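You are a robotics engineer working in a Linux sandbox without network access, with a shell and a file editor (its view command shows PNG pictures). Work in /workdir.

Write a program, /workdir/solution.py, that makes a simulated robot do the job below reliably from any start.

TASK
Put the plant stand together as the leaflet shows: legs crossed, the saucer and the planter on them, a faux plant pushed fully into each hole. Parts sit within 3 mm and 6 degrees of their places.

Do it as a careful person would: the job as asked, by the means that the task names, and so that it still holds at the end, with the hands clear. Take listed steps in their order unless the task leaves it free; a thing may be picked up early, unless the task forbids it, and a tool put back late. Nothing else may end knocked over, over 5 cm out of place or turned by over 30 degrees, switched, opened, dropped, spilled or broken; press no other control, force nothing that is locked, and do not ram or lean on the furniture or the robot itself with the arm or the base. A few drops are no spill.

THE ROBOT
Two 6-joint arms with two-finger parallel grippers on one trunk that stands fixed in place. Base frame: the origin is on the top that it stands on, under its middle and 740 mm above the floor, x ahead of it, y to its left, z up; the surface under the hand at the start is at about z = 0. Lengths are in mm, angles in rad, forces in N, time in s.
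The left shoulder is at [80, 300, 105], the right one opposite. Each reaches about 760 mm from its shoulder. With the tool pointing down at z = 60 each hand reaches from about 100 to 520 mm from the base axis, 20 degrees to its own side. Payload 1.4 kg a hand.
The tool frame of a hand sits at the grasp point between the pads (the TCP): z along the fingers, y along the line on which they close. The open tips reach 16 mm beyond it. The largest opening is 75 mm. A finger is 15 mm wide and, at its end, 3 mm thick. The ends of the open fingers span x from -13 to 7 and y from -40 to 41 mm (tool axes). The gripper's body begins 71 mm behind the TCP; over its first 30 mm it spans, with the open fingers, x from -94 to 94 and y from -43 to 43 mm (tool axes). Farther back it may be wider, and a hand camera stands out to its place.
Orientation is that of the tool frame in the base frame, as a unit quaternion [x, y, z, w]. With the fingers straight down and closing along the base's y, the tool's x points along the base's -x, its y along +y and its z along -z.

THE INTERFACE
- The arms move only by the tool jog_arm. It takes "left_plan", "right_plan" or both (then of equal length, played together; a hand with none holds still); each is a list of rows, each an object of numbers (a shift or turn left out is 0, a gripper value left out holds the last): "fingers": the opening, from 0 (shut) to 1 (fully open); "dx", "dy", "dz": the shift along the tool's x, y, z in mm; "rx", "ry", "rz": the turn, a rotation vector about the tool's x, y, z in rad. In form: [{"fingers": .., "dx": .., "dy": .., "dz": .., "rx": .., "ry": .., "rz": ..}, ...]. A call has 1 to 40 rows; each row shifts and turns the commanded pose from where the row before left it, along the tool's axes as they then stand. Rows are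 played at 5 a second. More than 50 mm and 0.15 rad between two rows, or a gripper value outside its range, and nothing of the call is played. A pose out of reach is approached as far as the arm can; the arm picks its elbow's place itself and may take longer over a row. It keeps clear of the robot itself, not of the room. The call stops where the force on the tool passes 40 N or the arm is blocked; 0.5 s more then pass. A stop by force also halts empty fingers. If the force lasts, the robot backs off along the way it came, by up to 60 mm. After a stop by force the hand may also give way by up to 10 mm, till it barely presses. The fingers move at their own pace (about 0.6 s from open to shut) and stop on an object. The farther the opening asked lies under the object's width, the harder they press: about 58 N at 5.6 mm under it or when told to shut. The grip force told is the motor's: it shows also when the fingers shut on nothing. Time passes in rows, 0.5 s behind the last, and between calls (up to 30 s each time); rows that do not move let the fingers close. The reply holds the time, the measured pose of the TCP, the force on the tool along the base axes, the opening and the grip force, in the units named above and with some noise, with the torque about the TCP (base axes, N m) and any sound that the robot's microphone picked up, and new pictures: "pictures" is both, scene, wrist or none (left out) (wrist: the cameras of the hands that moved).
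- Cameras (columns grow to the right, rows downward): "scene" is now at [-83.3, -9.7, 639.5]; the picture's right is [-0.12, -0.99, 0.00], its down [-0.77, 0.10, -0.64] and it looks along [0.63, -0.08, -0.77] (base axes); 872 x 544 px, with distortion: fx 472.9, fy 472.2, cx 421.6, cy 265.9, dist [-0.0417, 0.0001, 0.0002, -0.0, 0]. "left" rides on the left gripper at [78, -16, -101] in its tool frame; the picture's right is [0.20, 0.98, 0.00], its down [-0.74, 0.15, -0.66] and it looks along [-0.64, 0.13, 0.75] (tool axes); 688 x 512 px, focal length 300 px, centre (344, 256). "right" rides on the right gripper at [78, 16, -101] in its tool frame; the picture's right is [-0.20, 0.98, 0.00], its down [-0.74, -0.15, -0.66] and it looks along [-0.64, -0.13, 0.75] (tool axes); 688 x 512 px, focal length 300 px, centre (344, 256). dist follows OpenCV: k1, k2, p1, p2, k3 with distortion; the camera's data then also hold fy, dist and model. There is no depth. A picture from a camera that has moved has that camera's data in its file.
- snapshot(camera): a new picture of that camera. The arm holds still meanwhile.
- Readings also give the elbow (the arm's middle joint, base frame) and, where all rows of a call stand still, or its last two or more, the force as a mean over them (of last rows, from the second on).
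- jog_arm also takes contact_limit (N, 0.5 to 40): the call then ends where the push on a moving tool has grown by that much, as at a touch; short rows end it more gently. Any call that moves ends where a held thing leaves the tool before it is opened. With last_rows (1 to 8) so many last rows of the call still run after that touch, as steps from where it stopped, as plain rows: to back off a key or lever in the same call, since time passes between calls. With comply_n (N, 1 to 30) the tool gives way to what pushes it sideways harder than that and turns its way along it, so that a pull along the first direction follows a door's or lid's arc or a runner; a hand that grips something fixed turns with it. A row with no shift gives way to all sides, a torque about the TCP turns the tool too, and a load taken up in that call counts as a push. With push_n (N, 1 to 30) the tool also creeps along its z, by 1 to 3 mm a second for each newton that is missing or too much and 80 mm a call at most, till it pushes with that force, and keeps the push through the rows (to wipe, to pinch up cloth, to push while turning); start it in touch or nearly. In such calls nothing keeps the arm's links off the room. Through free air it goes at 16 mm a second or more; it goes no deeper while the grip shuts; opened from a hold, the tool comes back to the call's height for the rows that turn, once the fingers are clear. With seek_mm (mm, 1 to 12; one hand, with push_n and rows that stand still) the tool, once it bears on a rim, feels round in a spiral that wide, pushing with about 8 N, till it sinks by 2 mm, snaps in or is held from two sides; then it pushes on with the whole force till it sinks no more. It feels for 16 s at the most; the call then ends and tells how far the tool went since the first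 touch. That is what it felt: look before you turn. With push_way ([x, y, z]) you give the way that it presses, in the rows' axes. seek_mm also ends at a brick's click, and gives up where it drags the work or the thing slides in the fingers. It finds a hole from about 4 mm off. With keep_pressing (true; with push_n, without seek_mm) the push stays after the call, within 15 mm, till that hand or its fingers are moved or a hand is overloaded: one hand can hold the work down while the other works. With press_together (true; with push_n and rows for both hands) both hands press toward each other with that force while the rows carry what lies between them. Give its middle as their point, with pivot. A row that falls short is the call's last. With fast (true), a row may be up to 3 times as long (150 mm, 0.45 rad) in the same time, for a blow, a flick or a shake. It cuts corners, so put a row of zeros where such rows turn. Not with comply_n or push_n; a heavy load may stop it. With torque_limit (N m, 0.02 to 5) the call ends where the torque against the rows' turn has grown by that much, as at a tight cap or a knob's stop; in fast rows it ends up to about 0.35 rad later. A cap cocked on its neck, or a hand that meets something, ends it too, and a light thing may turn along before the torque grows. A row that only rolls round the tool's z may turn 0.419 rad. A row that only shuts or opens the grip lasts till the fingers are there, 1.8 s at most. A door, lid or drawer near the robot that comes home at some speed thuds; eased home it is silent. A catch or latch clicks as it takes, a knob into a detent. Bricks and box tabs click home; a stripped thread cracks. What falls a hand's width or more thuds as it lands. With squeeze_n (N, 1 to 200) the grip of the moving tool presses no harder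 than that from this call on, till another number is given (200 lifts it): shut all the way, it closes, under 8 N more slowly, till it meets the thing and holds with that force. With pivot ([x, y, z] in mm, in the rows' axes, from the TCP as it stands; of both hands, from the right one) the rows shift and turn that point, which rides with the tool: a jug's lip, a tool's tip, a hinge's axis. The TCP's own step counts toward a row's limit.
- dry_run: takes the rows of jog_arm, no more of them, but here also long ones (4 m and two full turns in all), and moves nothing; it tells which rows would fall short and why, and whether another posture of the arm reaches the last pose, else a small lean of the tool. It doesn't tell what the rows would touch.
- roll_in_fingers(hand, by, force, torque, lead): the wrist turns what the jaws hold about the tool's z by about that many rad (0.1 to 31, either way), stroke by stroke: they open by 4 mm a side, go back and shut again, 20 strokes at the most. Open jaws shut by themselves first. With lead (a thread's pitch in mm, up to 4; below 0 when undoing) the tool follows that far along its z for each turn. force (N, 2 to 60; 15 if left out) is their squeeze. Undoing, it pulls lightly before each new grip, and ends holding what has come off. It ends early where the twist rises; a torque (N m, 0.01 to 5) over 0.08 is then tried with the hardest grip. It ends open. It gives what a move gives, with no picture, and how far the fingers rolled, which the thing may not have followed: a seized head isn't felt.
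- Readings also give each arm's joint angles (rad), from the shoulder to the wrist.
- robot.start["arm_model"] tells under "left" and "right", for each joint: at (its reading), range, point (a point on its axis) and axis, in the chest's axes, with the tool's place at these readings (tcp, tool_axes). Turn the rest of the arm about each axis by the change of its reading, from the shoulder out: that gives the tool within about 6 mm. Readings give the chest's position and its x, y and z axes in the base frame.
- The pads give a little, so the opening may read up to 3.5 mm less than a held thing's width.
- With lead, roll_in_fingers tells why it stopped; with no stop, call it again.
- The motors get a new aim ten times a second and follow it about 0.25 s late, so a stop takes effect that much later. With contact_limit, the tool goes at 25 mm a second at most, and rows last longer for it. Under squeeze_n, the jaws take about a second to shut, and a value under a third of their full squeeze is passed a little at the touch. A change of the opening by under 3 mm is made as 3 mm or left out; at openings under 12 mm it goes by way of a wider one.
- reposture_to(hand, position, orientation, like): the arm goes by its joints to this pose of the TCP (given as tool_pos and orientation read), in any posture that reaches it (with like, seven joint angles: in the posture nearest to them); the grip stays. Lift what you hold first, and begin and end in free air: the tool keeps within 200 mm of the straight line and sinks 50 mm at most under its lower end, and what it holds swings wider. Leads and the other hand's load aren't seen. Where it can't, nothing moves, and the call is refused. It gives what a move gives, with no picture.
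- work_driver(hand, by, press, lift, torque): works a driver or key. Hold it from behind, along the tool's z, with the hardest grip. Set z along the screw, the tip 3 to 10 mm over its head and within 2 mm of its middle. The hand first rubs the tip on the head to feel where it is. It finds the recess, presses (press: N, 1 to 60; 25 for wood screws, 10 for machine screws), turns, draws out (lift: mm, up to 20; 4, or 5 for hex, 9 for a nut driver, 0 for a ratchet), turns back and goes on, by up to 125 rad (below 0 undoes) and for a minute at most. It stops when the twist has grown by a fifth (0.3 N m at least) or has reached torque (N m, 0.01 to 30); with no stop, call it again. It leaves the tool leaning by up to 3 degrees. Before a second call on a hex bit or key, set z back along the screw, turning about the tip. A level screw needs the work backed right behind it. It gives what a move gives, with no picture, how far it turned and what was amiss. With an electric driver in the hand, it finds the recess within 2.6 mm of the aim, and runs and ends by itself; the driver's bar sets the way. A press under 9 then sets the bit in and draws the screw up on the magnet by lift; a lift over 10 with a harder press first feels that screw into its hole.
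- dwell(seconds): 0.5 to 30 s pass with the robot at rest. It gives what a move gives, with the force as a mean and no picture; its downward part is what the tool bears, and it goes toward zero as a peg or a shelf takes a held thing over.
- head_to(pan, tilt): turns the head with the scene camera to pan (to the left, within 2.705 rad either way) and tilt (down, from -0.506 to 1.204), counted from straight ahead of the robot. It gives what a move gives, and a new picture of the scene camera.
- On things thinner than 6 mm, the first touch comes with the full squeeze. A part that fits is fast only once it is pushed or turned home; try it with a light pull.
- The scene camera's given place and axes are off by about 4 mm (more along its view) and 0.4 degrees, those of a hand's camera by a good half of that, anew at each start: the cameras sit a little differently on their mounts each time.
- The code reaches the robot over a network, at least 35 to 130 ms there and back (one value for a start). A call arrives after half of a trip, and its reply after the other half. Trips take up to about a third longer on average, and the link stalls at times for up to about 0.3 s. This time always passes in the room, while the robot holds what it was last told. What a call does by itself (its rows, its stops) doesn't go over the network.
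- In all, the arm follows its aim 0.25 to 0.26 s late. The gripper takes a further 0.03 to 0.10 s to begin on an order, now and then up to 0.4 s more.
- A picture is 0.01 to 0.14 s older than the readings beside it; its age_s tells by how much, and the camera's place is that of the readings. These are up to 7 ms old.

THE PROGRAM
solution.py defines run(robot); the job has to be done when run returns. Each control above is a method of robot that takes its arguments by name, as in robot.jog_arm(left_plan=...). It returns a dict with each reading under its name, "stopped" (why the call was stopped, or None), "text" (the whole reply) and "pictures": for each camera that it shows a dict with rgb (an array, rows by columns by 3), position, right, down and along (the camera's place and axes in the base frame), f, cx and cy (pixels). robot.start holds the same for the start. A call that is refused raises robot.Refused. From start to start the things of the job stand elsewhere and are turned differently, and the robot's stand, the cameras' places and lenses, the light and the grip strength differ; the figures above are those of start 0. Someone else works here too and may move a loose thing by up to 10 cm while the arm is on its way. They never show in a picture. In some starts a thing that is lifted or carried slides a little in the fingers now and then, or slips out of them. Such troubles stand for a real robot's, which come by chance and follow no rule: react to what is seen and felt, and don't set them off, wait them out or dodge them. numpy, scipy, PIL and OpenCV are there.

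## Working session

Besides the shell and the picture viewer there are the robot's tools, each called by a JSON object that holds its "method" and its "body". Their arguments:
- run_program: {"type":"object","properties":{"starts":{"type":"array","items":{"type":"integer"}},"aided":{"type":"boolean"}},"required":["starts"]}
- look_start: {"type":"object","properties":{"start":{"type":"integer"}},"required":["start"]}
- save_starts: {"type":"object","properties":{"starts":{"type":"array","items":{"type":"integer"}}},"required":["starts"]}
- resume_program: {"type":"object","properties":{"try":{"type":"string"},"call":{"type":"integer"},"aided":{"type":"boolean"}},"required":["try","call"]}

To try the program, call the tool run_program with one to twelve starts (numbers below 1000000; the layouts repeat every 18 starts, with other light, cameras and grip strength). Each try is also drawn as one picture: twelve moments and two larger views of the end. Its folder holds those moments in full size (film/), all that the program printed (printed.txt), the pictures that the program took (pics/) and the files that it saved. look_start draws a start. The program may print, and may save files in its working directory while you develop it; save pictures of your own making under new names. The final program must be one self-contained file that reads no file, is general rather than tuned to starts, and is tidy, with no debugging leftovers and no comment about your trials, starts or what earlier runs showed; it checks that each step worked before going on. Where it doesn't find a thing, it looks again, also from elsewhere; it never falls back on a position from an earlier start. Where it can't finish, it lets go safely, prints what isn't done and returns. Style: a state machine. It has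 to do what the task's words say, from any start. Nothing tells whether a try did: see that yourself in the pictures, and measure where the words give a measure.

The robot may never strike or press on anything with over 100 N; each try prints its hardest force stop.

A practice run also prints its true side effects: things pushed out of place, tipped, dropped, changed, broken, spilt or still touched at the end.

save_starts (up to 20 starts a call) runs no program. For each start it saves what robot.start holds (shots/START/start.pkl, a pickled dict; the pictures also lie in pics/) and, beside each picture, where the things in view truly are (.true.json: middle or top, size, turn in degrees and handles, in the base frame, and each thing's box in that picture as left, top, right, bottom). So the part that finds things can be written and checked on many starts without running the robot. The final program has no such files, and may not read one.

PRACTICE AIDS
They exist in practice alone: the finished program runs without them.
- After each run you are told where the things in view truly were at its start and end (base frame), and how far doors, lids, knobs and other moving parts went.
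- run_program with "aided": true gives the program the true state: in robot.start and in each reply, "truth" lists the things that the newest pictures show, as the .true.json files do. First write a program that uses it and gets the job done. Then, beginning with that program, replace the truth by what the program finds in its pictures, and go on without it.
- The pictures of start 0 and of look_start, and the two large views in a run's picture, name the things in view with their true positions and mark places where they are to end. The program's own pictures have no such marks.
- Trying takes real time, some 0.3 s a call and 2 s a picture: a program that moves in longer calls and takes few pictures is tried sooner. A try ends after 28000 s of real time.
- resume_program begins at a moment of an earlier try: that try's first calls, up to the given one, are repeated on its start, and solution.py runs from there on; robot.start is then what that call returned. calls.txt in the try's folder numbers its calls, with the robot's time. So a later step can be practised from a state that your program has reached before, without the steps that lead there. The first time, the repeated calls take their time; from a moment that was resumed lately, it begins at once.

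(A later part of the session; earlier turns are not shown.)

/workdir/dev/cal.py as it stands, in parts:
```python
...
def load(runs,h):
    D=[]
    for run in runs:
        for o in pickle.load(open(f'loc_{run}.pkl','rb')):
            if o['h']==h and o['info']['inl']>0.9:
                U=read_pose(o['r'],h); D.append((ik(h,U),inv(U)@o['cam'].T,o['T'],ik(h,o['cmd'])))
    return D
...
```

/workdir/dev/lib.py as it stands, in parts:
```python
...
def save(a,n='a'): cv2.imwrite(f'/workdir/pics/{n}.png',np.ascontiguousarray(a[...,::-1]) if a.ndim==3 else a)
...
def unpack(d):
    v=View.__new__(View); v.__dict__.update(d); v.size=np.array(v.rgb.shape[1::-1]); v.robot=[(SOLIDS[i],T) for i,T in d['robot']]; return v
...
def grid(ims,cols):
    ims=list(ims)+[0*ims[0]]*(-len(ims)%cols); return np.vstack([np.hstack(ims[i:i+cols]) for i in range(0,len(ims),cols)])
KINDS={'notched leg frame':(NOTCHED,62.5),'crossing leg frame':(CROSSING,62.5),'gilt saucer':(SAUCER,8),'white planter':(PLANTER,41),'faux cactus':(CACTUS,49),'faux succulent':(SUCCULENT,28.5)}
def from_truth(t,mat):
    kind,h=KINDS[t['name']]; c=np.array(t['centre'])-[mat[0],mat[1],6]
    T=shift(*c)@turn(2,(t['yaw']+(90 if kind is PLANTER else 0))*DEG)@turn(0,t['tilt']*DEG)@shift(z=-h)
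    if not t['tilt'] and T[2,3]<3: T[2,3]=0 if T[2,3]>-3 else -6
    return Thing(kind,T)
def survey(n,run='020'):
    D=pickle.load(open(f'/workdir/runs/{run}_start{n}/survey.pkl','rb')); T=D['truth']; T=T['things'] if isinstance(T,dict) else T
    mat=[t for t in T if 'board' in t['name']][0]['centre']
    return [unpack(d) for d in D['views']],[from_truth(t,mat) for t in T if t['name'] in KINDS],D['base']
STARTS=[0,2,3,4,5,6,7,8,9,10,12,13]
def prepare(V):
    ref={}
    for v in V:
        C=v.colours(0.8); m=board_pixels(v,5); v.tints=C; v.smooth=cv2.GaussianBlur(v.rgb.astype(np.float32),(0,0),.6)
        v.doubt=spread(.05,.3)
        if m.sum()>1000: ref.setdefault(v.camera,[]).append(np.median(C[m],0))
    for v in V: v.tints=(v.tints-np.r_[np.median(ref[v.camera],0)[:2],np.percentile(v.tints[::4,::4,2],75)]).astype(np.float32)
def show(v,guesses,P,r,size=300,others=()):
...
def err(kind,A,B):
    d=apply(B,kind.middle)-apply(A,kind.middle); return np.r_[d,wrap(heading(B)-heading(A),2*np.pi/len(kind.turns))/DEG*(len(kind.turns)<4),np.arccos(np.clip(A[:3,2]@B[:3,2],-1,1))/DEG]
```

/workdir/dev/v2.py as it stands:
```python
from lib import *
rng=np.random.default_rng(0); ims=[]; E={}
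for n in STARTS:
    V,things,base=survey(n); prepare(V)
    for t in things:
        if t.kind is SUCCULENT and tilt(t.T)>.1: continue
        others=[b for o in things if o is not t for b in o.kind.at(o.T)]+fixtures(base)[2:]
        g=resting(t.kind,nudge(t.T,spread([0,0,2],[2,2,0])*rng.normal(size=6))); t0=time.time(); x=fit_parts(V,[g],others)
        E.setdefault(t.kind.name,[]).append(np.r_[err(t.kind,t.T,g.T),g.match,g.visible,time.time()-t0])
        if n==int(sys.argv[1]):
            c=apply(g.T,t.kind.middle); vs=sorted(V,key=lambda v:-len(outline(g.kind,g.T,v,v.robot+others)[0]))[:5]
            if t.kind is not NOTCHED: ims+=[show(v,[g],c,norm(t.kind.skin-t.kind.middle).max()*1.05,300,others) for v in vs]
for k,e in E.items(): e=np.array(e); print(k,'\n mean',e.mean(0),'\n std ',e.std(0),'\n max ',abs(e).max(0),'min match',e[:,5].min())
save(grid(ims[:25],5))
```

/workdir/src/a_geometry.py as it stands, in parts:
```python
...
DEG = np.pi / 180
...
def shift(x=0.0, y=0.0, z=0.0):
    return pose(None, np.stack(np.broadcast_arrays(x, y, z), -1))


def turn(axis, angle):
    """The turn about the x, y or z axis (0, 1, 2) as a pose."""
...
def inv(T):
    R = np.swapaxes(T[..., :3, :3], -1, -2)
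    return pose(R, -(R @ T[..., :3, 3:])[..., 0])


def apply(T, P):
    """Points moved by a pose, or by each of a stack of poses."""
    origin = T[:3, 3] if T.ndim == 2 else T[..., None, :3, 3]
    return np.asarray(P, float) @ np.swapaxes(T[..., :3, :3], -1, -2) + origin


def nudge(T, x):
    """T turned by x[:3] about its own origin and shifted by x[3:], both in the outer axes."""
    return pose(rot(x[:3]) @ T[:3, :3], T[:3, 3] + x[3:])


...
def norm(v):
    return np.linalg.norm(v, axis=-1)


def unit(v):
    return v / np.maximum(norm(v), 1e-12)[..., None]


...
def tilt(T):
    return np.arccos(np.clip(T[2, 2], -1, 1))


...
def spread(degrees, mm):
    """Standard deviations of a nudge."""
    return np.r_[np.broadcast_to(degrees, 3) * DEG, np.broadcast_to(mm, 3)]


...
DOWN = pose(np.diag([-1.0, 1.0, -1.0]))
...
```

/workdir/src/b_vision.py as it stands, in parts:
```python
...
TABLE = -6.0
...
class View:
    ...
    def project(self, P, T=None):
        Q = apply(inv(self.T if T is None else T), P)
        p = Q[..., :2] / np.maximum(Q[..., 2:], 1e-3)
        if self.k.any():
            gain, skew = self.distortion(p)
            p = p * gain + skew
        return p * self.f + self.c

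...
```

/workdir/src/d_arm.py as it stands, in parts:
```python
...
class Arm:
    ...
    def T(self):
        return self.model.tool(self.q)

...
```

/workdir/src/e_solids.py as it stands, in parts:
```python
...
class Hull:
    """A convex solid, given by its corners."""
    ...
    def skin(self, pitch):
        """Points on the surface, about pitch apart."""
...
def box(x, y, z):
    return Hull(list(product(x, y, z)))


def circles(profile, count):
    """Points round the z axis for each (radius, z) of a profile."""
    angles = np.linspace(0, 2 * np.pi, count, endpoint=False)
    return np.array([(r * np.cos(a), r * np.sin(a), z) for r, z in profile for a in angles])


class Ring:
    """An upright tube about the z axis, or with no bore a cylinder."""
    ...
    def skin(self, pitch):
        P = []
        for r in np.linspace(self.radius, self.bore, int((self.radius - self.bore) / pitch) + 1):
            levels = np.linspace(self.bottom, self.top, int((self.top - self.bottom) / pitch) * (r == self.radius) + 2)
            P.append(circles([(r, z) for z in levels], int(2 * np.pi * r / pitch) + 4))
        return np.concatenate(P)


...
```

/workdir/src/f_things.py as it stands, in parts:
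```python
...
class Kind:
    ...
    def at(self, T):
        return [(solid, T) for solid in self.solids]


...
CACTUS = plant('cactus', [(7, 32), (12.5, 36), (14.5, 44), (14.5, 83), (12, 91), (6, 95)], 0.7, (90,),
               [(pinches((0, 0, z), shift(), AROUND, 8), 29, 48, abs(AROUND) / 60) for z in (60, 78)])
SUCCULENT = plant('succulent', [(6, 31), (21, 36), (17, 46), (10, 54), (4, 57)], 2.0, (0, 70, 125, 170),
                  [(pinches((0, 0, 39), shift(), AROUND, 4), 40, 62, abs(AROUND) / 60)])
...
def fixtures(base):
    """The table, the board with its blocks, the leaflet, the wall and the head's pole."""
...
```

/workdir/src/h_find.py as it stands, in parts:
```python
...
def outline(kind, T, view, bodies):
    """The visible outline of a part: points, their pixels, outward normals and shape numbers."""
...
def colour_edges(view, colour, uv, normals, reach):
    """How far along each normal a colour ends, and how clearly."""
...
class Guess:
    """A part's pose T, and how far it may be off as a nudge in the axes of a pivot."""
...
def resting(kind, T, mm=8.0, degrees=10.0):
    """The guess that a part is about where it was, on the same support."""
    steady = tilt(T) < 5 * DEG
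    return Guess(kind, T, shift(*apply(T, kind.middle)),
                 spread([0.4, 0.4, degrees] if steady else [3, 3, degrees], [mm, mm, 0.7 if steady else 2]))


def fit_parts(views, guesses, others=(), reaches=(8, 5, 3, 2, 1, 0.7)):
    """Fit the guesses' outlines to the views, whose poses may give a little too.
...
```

View /workdir/pics/a.png

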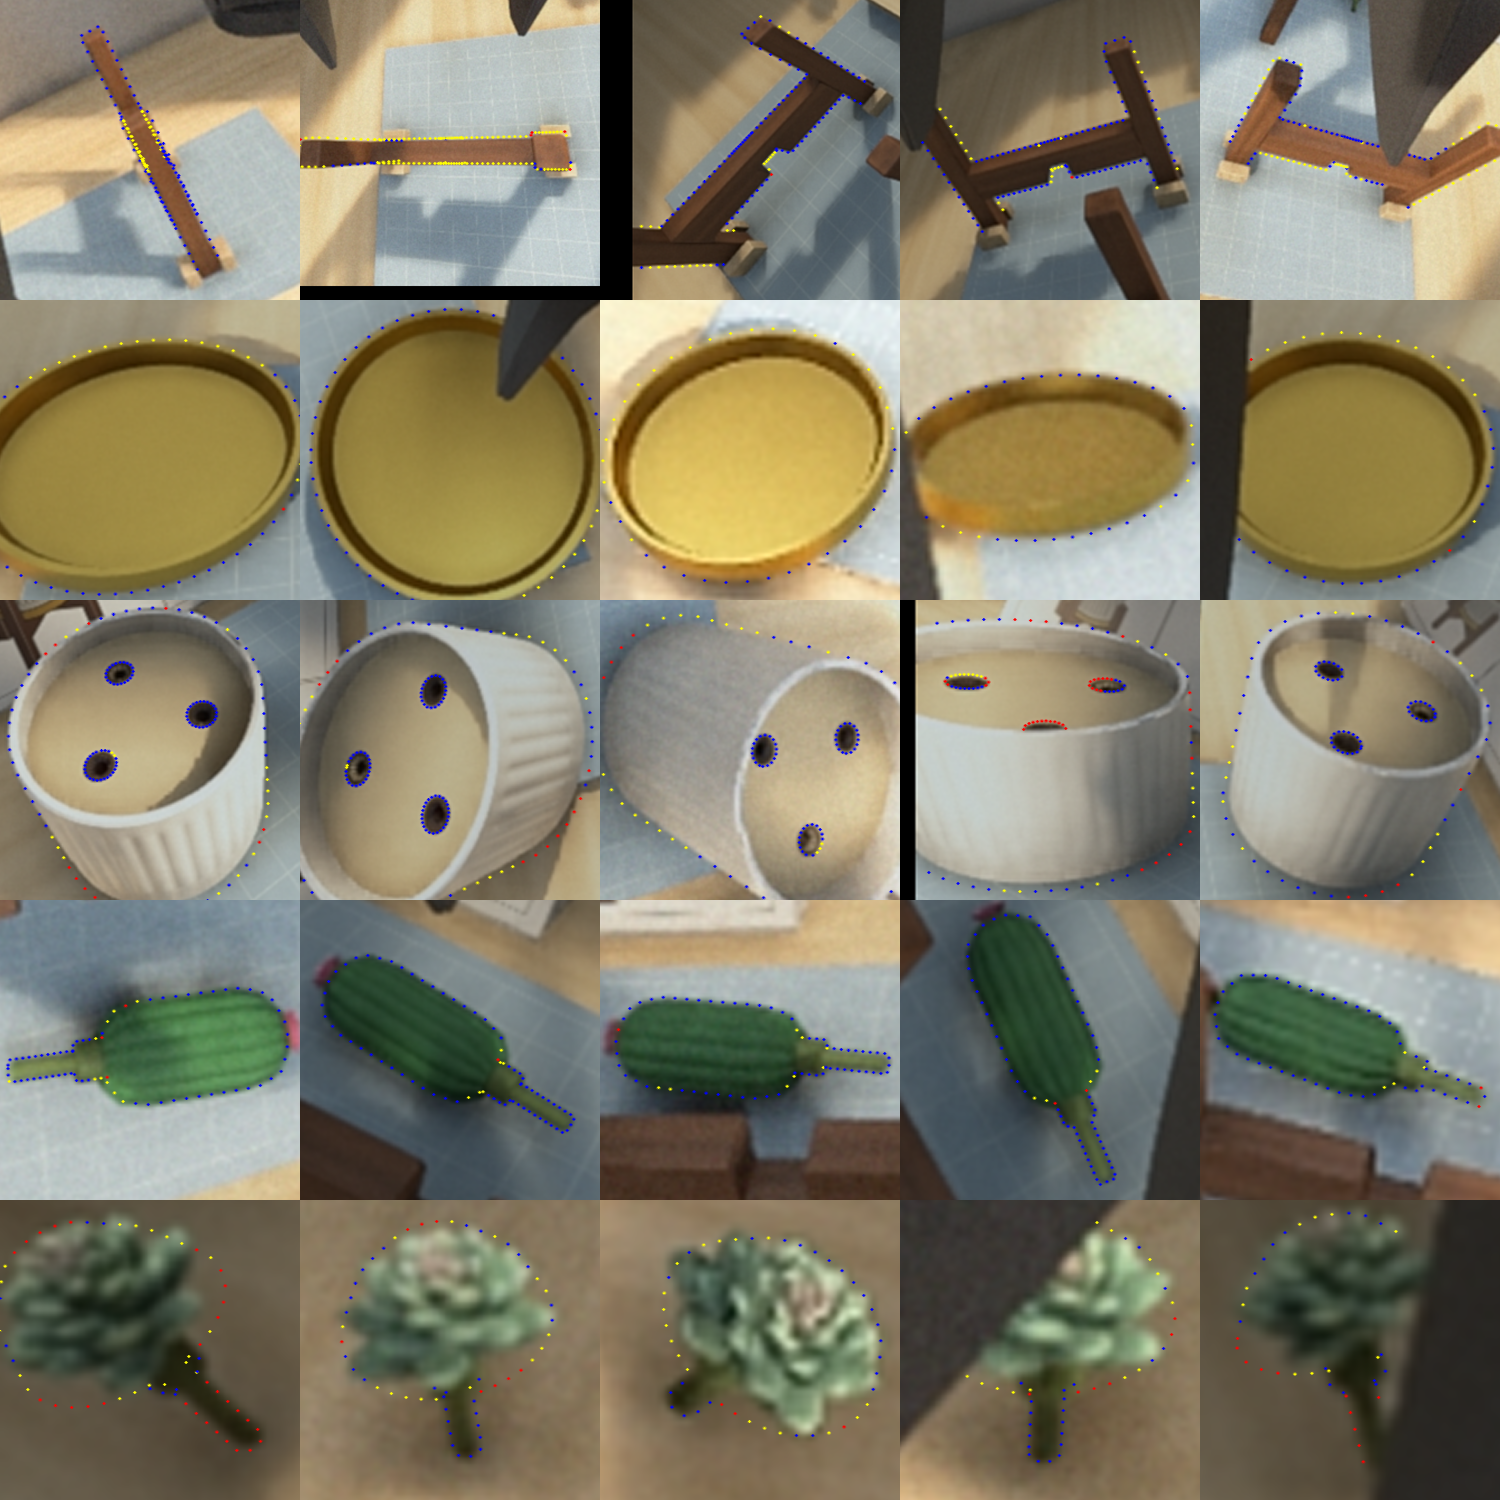

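```bash
cd /workdir/dev; cat > v3.py <<'EOF'
from lib import *
R={}
for n in STARTS:
    V,things,base=survey(n); prepare(V); V=[v for v in V if v.camera!='scene']
    for t in things:
        if t.kind is SUCCULENT and tilt(t.T)>.1: continue
        others=[b for o in things if o is not t for b in o.kind.at(o.T)]+fixtures(base)[2:]
        g=Guess(t.kind,t.T,shift(*apply(t.T,t.kind.middle)),spread([.01,.01,3],[2,2,.01 if t.kind is not CACTUS else 1])); fit_parts(V,[g],others,(2,1,.7))
        for v in V:
            P,uv,nn,sh=outline(t.kind,g.T,v,v.robot+others)
            for k in np.unique(sh):
                o=sh==k; slope=np.stack([((v.project(P[o]+.1*a)-uv[o])*nn[o]).sum(1)*10 for a in np.eye(3)],1); size=norm(slope)
                off,c=colour_edges(v,t.kind.shapes[k][1],uv[o],nn[o],int(3+2*np.median(size)*t.kind.shapes[k][2]))
                R.setdefault(t.kind.name,[]).append(np.c_[apply(inv(g.T),P[o]),unit(slope)@g.T[:3,:3],off/size,0*off+k][(c>.3)&(size>.9)])
for name,r in R.items():
    r=np.concatenate(r); P,N,e,k=r[:,:3],r[:,3:6],r[:,6],r[:,7]; print(name)
    if 'frame' in name:
        def rep(tag,m,ang):
            print('  ',tag,' '.join(f'{a}:{np.median(e[mm]):+.2f}' for a in range(-90,91,15) if (mm:=m&(abs(ang-a)<7.5)).sum()>25))
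        ax=abs(P[:,0]); out=N[:,0]*np.sign(P[:,0])
        rep('post side (angle from y to outward)',(k<2)&(abs(N[:,2])<.05)&(P[:,2]>15)&(P[:,2]<120),np.degrees(np.arctan2(out,abs(N[:,1]))))
        rep('post top along x (from y to z)',(k<2)&(abs(N[:,0])<.05)&(P[:,2]>124),np.degrees(np.arctan2(N[:,2],abs(N[:,1]))))
        rep('post top along y (z to outward)',(k<2)&(abs(N[:,1])<.05)&(P[:,2]>124),np.degrees(np.arctan2(out,N[:,2])))
        rep('bar (from y to z)',(k>1)&(k<4)&(abs(N[:,0])<.05),np.degrees(np.arctan2(N[:,2],abs(N[:,1]))))
        rep('neck (from y to z)',(k==4)&(abs(N[:,0])<.05),np.degrees(np.arctan2(N[:,2],abs(N[:,1]))))
    else:
        for s in np.unique(k)[:2 if name=='planter' else 3]:
            ang=np.degrees(np.arcsin(N[:,2])); side=abs(ang)<1
            if name=='planter' and s==1: print('   hole',np.median(e[k>0]),'up',np.median(e[(k>0)&(N[:,2]>.5)]),'down',np.median(e[(k>0)&(N[:,2]<-.5)]),'side',np.median(e[(k>0)&(abs(N[:,2])<.3)])); continue
            print('  ',s,' '.join(f'{a}:{np.median(e[mm]):+.2f}' for a in range(-80,81,10) if (mm:=(k==s)&~side&(abs(ang-a)<5)).sum()>25))
            print('     by z',' '.join(f'{z}:{np.median(e[mm]):+.2f}' for z in range(2,100,4) if (mm:=(k==s)&(side|(name in('succulent','cactus')))&(abs(P[:,2]-z)<2)).sum()>25))
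EOF
python v3.py
```

```text
crossing leg frame
   post side (angle from y to outward) -90:-0.06 -75:-0.64 -60:-0.73 -45:-1.11 -30:-0.83 -15:-0.40 0:-0.32 15:-0.62 30:-1.00 45:-0.89 60:-0.74 75:-0.57 90:-0.44
   post top along x (from y to z) 0:-0.22 15:-0.69 30:-1.09 45:-1.22 60:-1.10
   post top along y (z to outward) -90:-0.14 -75:-0.55 -60:-0.57 -45:-1.05 -30:-0.98 30:-1.01 45:-1.33 60:-1.35 75:-0.63 90:-0.20
   bar (from y to z) -45:-0.35 -30:-0.33 -15:-0.21 0:-0.05 15:+0.00 30:+0.05 45:+0.14 60:+0.12
   neck (from y to z) -45:-0.75 -30:-0.46 -15:-0.24 0:+0.03 15:+0.04 30:+0.05 45:+0.14
saucer
   0.0 -50:-1.96 -30:-1.07 -20:-0.69 -10:-1.04 0:-0.30 10:+0.03 20:-0.02 30:-0.31 40:-0.46 50:-1.79
     by z 6:-0.07 10:+0.06 14:+0.13
planter
   0.0 -40:-2.04 -30:-2.13 -20:-2.01 -10:-2.02 0:-0.74 10:-0.38 20:-0.34 30:-0.33 40:-0.18 50:-0.19 60:+0.08
     by z 18:-1.83 26:-1.45 30:-1.21 34:-1.08 38:-0.84 42:-0.86 46:-0.55 50:-0.47 54:-0.47 58:-0.15 62:-0.13 66:-0.27 70:-0.00 74:-0.69 78:+0.01 82:-0.50
   hole -0.10718151714316251 up -0.7547089599454894 down 0.3405577785136753 side -0.08752013121238995
cactus
   0.0 -50:+1.52 -40:+0.58 -10:+0.46 20:+0.06 50:-0.06 60:+0.62 70:+0.72 80:+0.86
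     by z 34:+1.54 38:+0.63 42:+0.29 46:+0.32 50:+0.41 54:+0.37 58:+0.40 62:+0.41 66:+0.39 70:+0.38 74:+0.39 78:+0.41 82:-0.03 86:+0.05 90:+0.04 94:+0.81
   1.0 -80:-0.24 -70:-0.41 -60:-0.74
     by z 2:-0.17 6:+0.00 10:+0.04 14:+0.03 18:+0.06 22:+0.48
   2.0 -80:+0.30 -70:+0.28 -60:+0.33 -50:+0.28 -40:+0.17
     by z 22:+0.31 26:+0.48 30:+0.36
succulent
   0.0 -50:-3.22 -40:-3.70 -30:-3.36 -20:-3.00 -10:-2.75 0:-2.30 10:-1.29 20:-0.37 30:-0.41 40:-0.67
     by z 34:-2.60 38:-1.94 42:-0.30 46:-0.39 50:-0.79 54:-1.45
   1.0 -30:-0.49 -20:-0.56
     by z 2:-0.29 6:-0.18 10:-0.10 14:-0.08 18:+0.07
   2.0 
     by z 22:+0.29
notched leg frame
   post side (angle from y to outward) -90:-0.47 -75:-0.40 -60:-0.85 -45:-1.14 -30:-0.94 -15:-0.53 0:-0.30 15:-0.59 30:-0.86 45:-0.84 60:-0.90 75:-0.79 90:-0.40
   post top along x (from y to z) 0:-0.18 15:-0.41 30:-0.72 45:-1.11 60:-1.23
   post top along y (z to outward) -90:-0.39 -75:-0.86 -60:-1.04 -45:-1.10 -30:-1.20 30:-0.92 45:-1.09 60:-0.94 75:-0.74 90:+0.01
   bar (from y to z) -45:-0.14 -30:-0.20 -15:-0.21 0:-0.01 15:+0.04 30:+0.03 45:+0.10 60:+0.24
   neck (from y to z) -45:-0.14 -30:-0.19 -15:-0.21 0:-0.03 15:-0.13 30:-0.33 45:-0.36
```

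```bash
cd /workdir/src; cat > f_things.py <<'EOF'
# ---------------------------------------------------------------- things

def pinches(point, closing, leans, depth=0.0):
    """Tool poses that close on a point along the y axis of closing, leaning about that axis."""
    return shift(*point) @ closing @ turn(1, -np.asarray(leans) * DEG) @ DOWN @ shift(z=-depth)


class Kind:
    """What is known of one kind of part, in its own frame, whose z axis is upright when in place.

    solids: the room it takes. shapes: (corners, colour, roughness) of each convex piece as seen.
    holds: (tool poses, width, opening, cost) for each way to hold it.
    folds: how many turns about z leave it the same. tilts: how it may lie, in degrees about x.
    squeeze: the grip it takes. entry: how far above its place it has to be lined up.
    rise: how far above its place it is clear of the stand.
    """

    def __init__(self, name, solids, shapes, holds, folds, tilts, squeeze, entry, rise):
        self.name, self.solids, self.shapes, self.tilts = name, solids, shapes, tilts
        self.squeeze, self.entry, self.rise = squeeze, entry, rise
        self.turns = turn(2, np.arange(folds) * 2 * np.pi / folds)
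        self.grasps = np.concatenate([poses for poses, *_ in holds])
        self.widths, self.openings, self.costs = (
            np.concatenate([np.broadcast_to(hold[i], len(hold[0])) for hold in holds]) for i in (1, 2, 3))
        self.skin = np.concatenate([solid.skin(7) for solid in solids])
        self.middle = Z * self.skin[:, 2].max() / 2

    def at(self, T):
        return [(solid, T) for solid in self.solids]


def leg_frame(name, neck):
    posts = [box((s * 61.5, s * 77.5), (-8, 8), (0, 125)) for s in (1, -1)]
    bars = [box((s * 8.3, s * 61.5), (-8, 8), (40.3, 65.2)) for s in (1, -1)] + [box((-8.3, 8.3), (-8, 8), neck)]
    bevelled = [np.array([corner - np.sign(corner - post.corners.mean(0)) * (1.5 - 1.35 * axis)
                          for corner in post.corners for axis in np.eye(3)]) for post in posts]
    shapes = [(corners, 'wood', 0.2) for corners in bevelled + [bar.corners for bar in bars]]
    holds = [(pinches((69.5, 0, 108), turn(2, k * np.pi / 2), AROUND, 3), 16, 40, 0.3 * (k % 2)) for k in range(4)]
    return Kind(name, posts + bars, shapes, holds, 2, (0, 90, -90, 180), 200, 25, 90)


def rim_holds(radius, floor, width, angles):
    """Pinches on a rim, with the fingers' tips just above the floor inside it."""
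    return [(turn(2, a * DEG) @ pinches((radius, 0, floor + 2 + 6.5 * np.sin(abs(lean) * DEG)),
                                        turn(2, side * np.pi / 2), [lean], 15.4), width, 22, abs(lean) / 100)
            for a in angles for side in (1, -1) for lean in range(-20, 51, 10)]


def plant(name, bulk, head, roughness, tilts, holds):
    stalk = [Ring(0, 3, 0, 22), Ring(0, 5.9, 22, 32)]
    shapes = [(circles(head, 36), name, roughness), (circles([(2.4, 0), (3, 1), (3, 22)], 24), 'stem', 0.15),
              (stalk[1].corners, 'stem', 0.3)]
    return Kind(name, stalk + [Hull(circles(bulk, 16))], shapes, holds, 36, tilts, 20, 22, 50)


AROUND = np.arange(-170, 181, 10)
HOLES = circles([(27.5, 68.7)], 3)
CACTUS_BODY = [(9, 32), (13, 36), (14.9, 42), (14.9, 80), (14.2, 85), (12, 91), (7, 95.7)]

NOTCHED = leg_frame('notched leg frame', (40.3, 52.5))
CROSSING = leg_frame('crossing leg frame', (53, 65.2))
SAUCER = Kind('saucer', [Ring(0, 60, 0, 3.5), Ring(56.7, 60, 0, 16)],
              [(circles([(58, 0), (60, 3), (60, 15.2), (59, 16)], 72), 'gold', 0.2)],
              rim_holds(58.3, 3.5, 4, [0]), 72, (0,), 200, 60, 75)
PLANTER = Kind('planter', [Ring(0, 54, 0, 68.7), Ring(50.5, 55, 40, 82)],
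               [(circles([(52.6, 0), (54.9, 66), (54.9, 81), (54.3, 82)], 72), 'white', 0.3)]
               + [(hole + circles([(6.6, 0)], 24), 'hole', 0.1) for hole in HOLES],
               rim_holds(52.7, 68.7, 4, range(0, 120, 10)), 3, (0, 90), 200, 12.5, 72)
CACTUS = plant('cactus', CACTUS_BODY, CACTUS_BODY, 0.5, (90,),
               [(pinches((0, 0, z), shift(), AROUND, 8), 29, 48, abs(AROUND) / 60) for z in (60, 78)])
SUCCULENT = plant('succulent', [(6, 31), (21, 36), (17, 46), (10, 54), (4, 57)],
                  [(6, 33), (18.5, 38), (16.8, 46), (9, 54), (4, 56)], 1.8, (0, 70, 125, 170),
                  [(pinches((0, 0, 39), shift(), AROUND, 4), 42, 62, abs(AROUND) / 60)])


class Thing:
    """A part and where it is: in the world, or in the tool frame of the arm that holds it."""

    def __init__(self, kind, T, goal=None):
        self.kind, self.T, self.goal = kind, T, goal
        self.done = False


def fixtures(base):
    """The table, the board with its blocks, the leaflet, the wall and the head's pole."""
    leaflet = Hull([(x, y, z) for y in (-30, 520) for x, z in ((164, TABLE), (352, 270), (380, 270), (380, TABLE))])
    board = [box((-900, 900), (-1200, 1200), (-300, TABLE)), box((-150, 150), (-300, 300), (-100, 0)),
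             box((-101, -75), (-301, -99), (-50, 25)), leaflet]
    board += [box((x - 12, x + 12), (-217, -183), (-50, 11)) for x in (-9.5, 129.5)]
    robot = [box((-500, 1200), (-900, -555), (-100, 900)), Ring(0, 30, -50, 700), Ring(0, 55, -50, 30)]
    return [(solid, shift()) for solid in board] + [(solid, base @ shift(10)) for solid in robot]
EOF
cd ../dev; python v2.py 2 | grep -v std; cat > v4.py <<'EOF'
from lib import *
K={k.name:k for k in (NOTCHED,CROSSING,SAUCER,PLANTER,CACTUS,SUCCULENT)}; ims=[]
for n,mat in ((11,(368,3)),(1,(368,103))):
    L=pickle.load(open(f'../runs/019_start{n}/log.pkl','rb'))
    for l in L: l['V']=[unpack(d) for d in l['views']]
    prepare([v for l in L for v in l['V']])
    for l,prev in zip(L[1:],L):
        if l['tag']!='settled': continue
        i=np.argmax([norm(a[1][:3,3]-b[1][:3,3]) for a,b in zip(l['things'],prev['things'])]); kind=K[l['things'][i][0]]
        tool=l['tools'][l['V'][0].camera=='right']; tr=[from_truth(t,mat) for t in l['truth'] if t['name'] in KINDS]
        near=lambda k,T:min([t.T for t in tr if t.kind is k],key=lambda U:norm(U[:3,3]-T[:3,3]))
        for V in (l['V'][:1],l['V']):
            G=[Guess(kind,l['things'][i][1],tool,spread([4,6,4],[3,1,3]))]
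            for j,(name,T) in enumerate(l['things']):
                if j!=i and norm(T[:2,3])<1 and K[name] not in (CACTUS,SUCCULENT): G.append(resting(K[name],T,2,2))
            for v in V: v.doubt=spread(.15,1)
            V[0].doubt=spread(.001,.001); t0=time.time()
            x=fit_parts(V,G,[b for j,(name,T) in enumerate(l['things']) if j!=i and norm(T[:2,3])>1 for b in K[name].at(T)])
            print(n,kind.name[:8],len(V),'moved',G[0].x/spread(1,1),'err',err(kind,near(kind,G[0].T),G[0].T)[:4],'tilt',round(tilt(G[0].T)/DEG,1),'match',round(G[0].match,2),'known',(G[0].known/spread(1,1)).round(1))
        print('      ',[(g.kind.name[:4],err(g.kind,near(g.kind,g.T),g.T)[:4].round(1).tolist(),round(float(g.match),2)) for g in G[1:]],'view',x[1]/spread(1,1))
        for v,d in zip(V,x): v.T=nudge(v.T,d); ims.append(show(v,G,apply(G[0].T,kind.middle*.6),norm(kind.skin-kind.middle).max()*1.1+10,300))
save(grid(ims,5))
EOF
rm -f ../pics/a.png; python v4.py
```

```text
crossing leg frame 
 mean [   0.37    0.08   -0.1     0.05    0.12    0.94 1116.33    0.56] 
 max  [   0.55    0.16    0.22    0.09    0.2     0.96 1444.      0.64] min match 0.9233971690258118
saucer 
 mean [  0.24   0.04   0.15   0.     0.59   0.8  407.     0.35] 
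 max  [  0.55   0.19   0.41   0.     0.92   0.88 542.     0.38] min match 0.696969696969697
planter 
 mean [  0.25   0.16  -0.05  -0.05   0.8    0.78 838.83   0.47] 
 max  [   0.43    0.52    0.21    0.38    1.01    0.87 1284.      0.56] min match 0.6671949286846276
cactus 
 mean [  0.17   0.2   -0.58   0.     0.45   0.88 668.75   0.44] 
 max  [  0.74   0.59   0.81   0.     0.99   0.93 849.     0.47] min match 0.8089887640449438
succulent 
 mean [  0.46  -0.08   0.26   0.     0.08   0.87 308.45   0.36] 
 max  [  0.91   0.72   0.79   0.     0.18   0.92 390.     0.4 ] min match 0.7936507936507936
notched leg frame 
 mean [   0.36    0.19   -0.      0.02    0.09    0.95 1448.42    0.59] 
 max  [   0.5     0.32    0.18    0.06    0.21    0.97 1619.      0.64] min match 0.9230769230769231
11 crossing 1 moved [-0.09 -0.26 -0.03  0.32  0.06  0.56] err [-0.44  0.8   0.31  0.06] tilt 1.5 match 0.83 known [0.2 1.1 0.2 1.4 0.4 1.4]
11 crossing 2 moved [-0.16 -0.    0.01 -0.7  -0.2   1.35] err [0.54 0.65 0.46 0.11] tilt 1.7 match 0.88 known [0.1 0.2 0.1 0.3 0.2 0.3]
       [('notc', [0.2, 0.4, 0.2, -0.0], 0.87)] view [ 0.   -0.01  0.02  0.23  0.06 -0.18]
11 saucer 1 moved [ 0.55  0.79 -0.33  0.09 -0.75  0.07] err [-0.2  -0.08  0.96 -0.  ] tilt 1.2 match 0.83 known [0.8 0.3 1.9 1.9 0.4 1.1]
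11 saucer 2 moved [ 0.41  0.64 -0.57 -0.2  -0.57  0.46] err [ 0.08 -0.06  0.76 -0.  ] tilt 1.1 match 0.82 known [0.7 0.2 1.7 1.7 0.2 0.8]
       [('cros', [0.3, -0.6, 0.4, -0.3], 0.83), ('notc', [0.6, -0.5, 0.2, 0.2], 0.87)] view [-0.   -0.02  0.   -0.08 -0.12  0.4 ]
11 planter 1 moved [ 1.95 -0.82  2.73 -0.01  0.67  0.61] err [-0.42  0.11 -0.61 -0.15] tilt 0.4 match 0.9 known [0.2 0.2 0.2 0.3 0.1 0.3]
11 planter 2 moved [ 1.95 -0.82  2.73 -0.01  0.67  0.61] err [-0.42  0.11 -0.61 -0.15] tilt 0.4 match 0.9 known [0.2 0.2 0.2 0.3 0.1 0.3]
       [('cros', [0.0, -1.0, 0.0, -1.0], 0.0), ('sauc', [0.6, -0.5, -0.9, 0.0], 0.27), ('notc', [0.0, 0.1, 0.1, -0.2], 0.74)] view [0. 0. 0. 0. 0. 0.]
11 succulen 1 moved [ 0.35 -0.95 -0.56 -0.58  0.74 -0.9 ] err [ 0.2  -0.1  -0.32  0.  ] tilt 0.4 match 0.82 known [1.5 1.3 3.7 1.3 0.5 1.9]
11 succulen 2 moved [ 0.43 -0.55 -0.46 -0.56  0.72 -1.18] err [ 0.01  0.   -0.07  0.  ] tilt 0.3 match 0.82 known [1.5 1.1 3.7 0.7 0.4 0.6]
       [('cros', [0.6, -1.0, 0.1, -0.4], 0.79), ('sauc', [0.2, -0.6, -0.8, -0.0], 0.73), ('plan', [-0.1, -0.8, -0.7, -0.1], 0.89), ('notc', [0.7, 0.3, 0.1, -0.0], 0.78)] view [-0.14  0.06 -0.03  0.69  0.15 -0.39]
11 succulen 1 moved [-0.16 -1.21 -0.13  2.42  0.7   3.07] err [ 0.63  0.39 -0.57 -0.  ] tilt 0.6 match 0.76 known [1.5 1.4 3.7 1.3 0.5 1.9]
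11 succulen 2 moved [ 0.09 -1.47 -0.32  2.86  0.95  2.41] err [ 0.13  0.07 -0.09 -0.  ] tilt 0.8 match 0.78 known [1.4 0.9 3.7 0.5 0.5 0.4]
       [('cros', [0.7, -0.7, -0.0, -0.5], 0.84), ('sauc', [0.4, 0.3, -0.4, 0.0], 0.81), ('plan', [0.7, -0.4, -1.0, 0.4], 0.79), ('notc', [0.9, 0.4, 0.0, 0.0], 0.87)] view [-0.01  0.04  0.02  0.64 -0.41 -0.56]
11 cactus 1 moved [ 0.55 -1.56  0.11 -0.53 -0.18  1.2 ] err [ 1.72 -0.03 -0.48 -0.  ] tilt 1.2 match 0.85 known [2.6 1.3 2.4 0.8 0.5 1. ]
11 cactus 2 moved [ 0.34 -0.21  0.09 -0.66 -0.05 -0.09] err [ 0.43  0.14  0.31 -0.  ] tilt 0.5 match 0.86 known [2.7 0.7 2.3 0.5 0.5 0.6]
       [('cros', [0.0, -1.0, 0.0, -1.0], 0.0), ('sauc', [0.8, -0.6, -1.0, -0.0], 0.52), ('plan', [1.0, -0.3, -0.4, 0.3], 0.87), ('notc', [1.0, -0.4, 0.0, -0.1], 0.83)] view [ 0.01 -0.04 -0.02  0.31 -0.51  0.05]
1 crossing 1 moved [-0.11  1.94 -0.15 -0.68 -0.19  1.  ] err [-1.11 -0.06 -2.35  0.39] tilt 2.0 match 0.82 known [0.2 1.4 0.2 1.6 0.4 1.5]
1 crossing 2 moved [-0.2   0.28  0.02 -0.91 -0.16  0.57] err [0.06 0.15 0.14 0.4 ] tilt 0.8 match 0.88 known [0.1 0.2 0.2 0.4 0.2 0.3]
       [('notc', [0.1, 0.3, -0.1, -0.1], 0.93)] view [ 0.01 -0.04 -0.03 -0.08  0.24 -0.33]
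1 saucer 1 moved [-2.31 -0.55  0.09 -0.44 -0.45  0.75] err [ 1.12 -0.15  0.54  0.  ] tilt 2.5 match 0.79 known [0.4 0.3 1.8 1.8 0.2 0.6]
1 saucer 2 moved [-2.44 -0.61  0.32 -0.65 -0.56  0.62] err [ 1.09 -0.21  0.54 -0.  ] tilt 2.7 match 0.84 known [0.3 0.2 1.6 1.6 0.2 0.5]
       [('cros', [0.9, -0.5, 0.3, 0.5], 0.86), ('notc', [0.5, -0.2, 0.4, 0.1], 0.91)] view [-0.04  0.04  0.    0.38  0.09  0.12]
1 planter 1 moved [-2.41  6.62 -1.32 -2.89 -0.48  2.99] err [ 2.94 -0.64 -1.23  0.58] tilt 7.2 match 0.65 known [0.7 0.4 0.6 0.6 0.4 0.8]
1 planter 2 moved [-2.41  6.62 -1.32 -2.89 -0.48  2.99] err [ 2.94 -0.64 -1.23  0.58] tilt 7.2 match 0.65 known [0.7 0.4 0.6 0.6 0.4 0.8]
       [('cros', [-0.1, 2.4, 0.1, 2.2], 0.62), ('sauc', [0.6, -0.7, -0.7, -0.0], 0.45), ('notc', [-0.1, -0.3, 0.0, -0.6], 0.82)] view [0. 0. 0. 0. 0. 0.]
1 succulen 1 moved [ 0.06 -0.04  0.38 -1.1   0.02  1.21] err [ 0.84 -0.03 -0.49 -0.  ] tilt 0.4 match 0.77 known [1.5 1.4 3.7 1.3 0.5 1.9]
1 succulen 2 moved [-0.15 -0.47 -0.22 -0.3  -0.13  0.07] err [-0.02  0.52  0.33 -0.  ] tilt 0.1 match 0.77 known [1.5 1.1 3.7 0.7 0.4 0.5]
       [('cros', [0.3, 1.6, 0.1, 1.4], 0.86), ('sauc', [0.0, -0.3, -0.5, 0.0], 0.75), ('plan', [0.2, -0.4, -0.7, -0.3], 0.9), ('notc', [0.2, 0.2, 0.4, 0.3], 0.85)] view [-0.09  0.05 -0.02  0.43  0.03 -0.05]
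```

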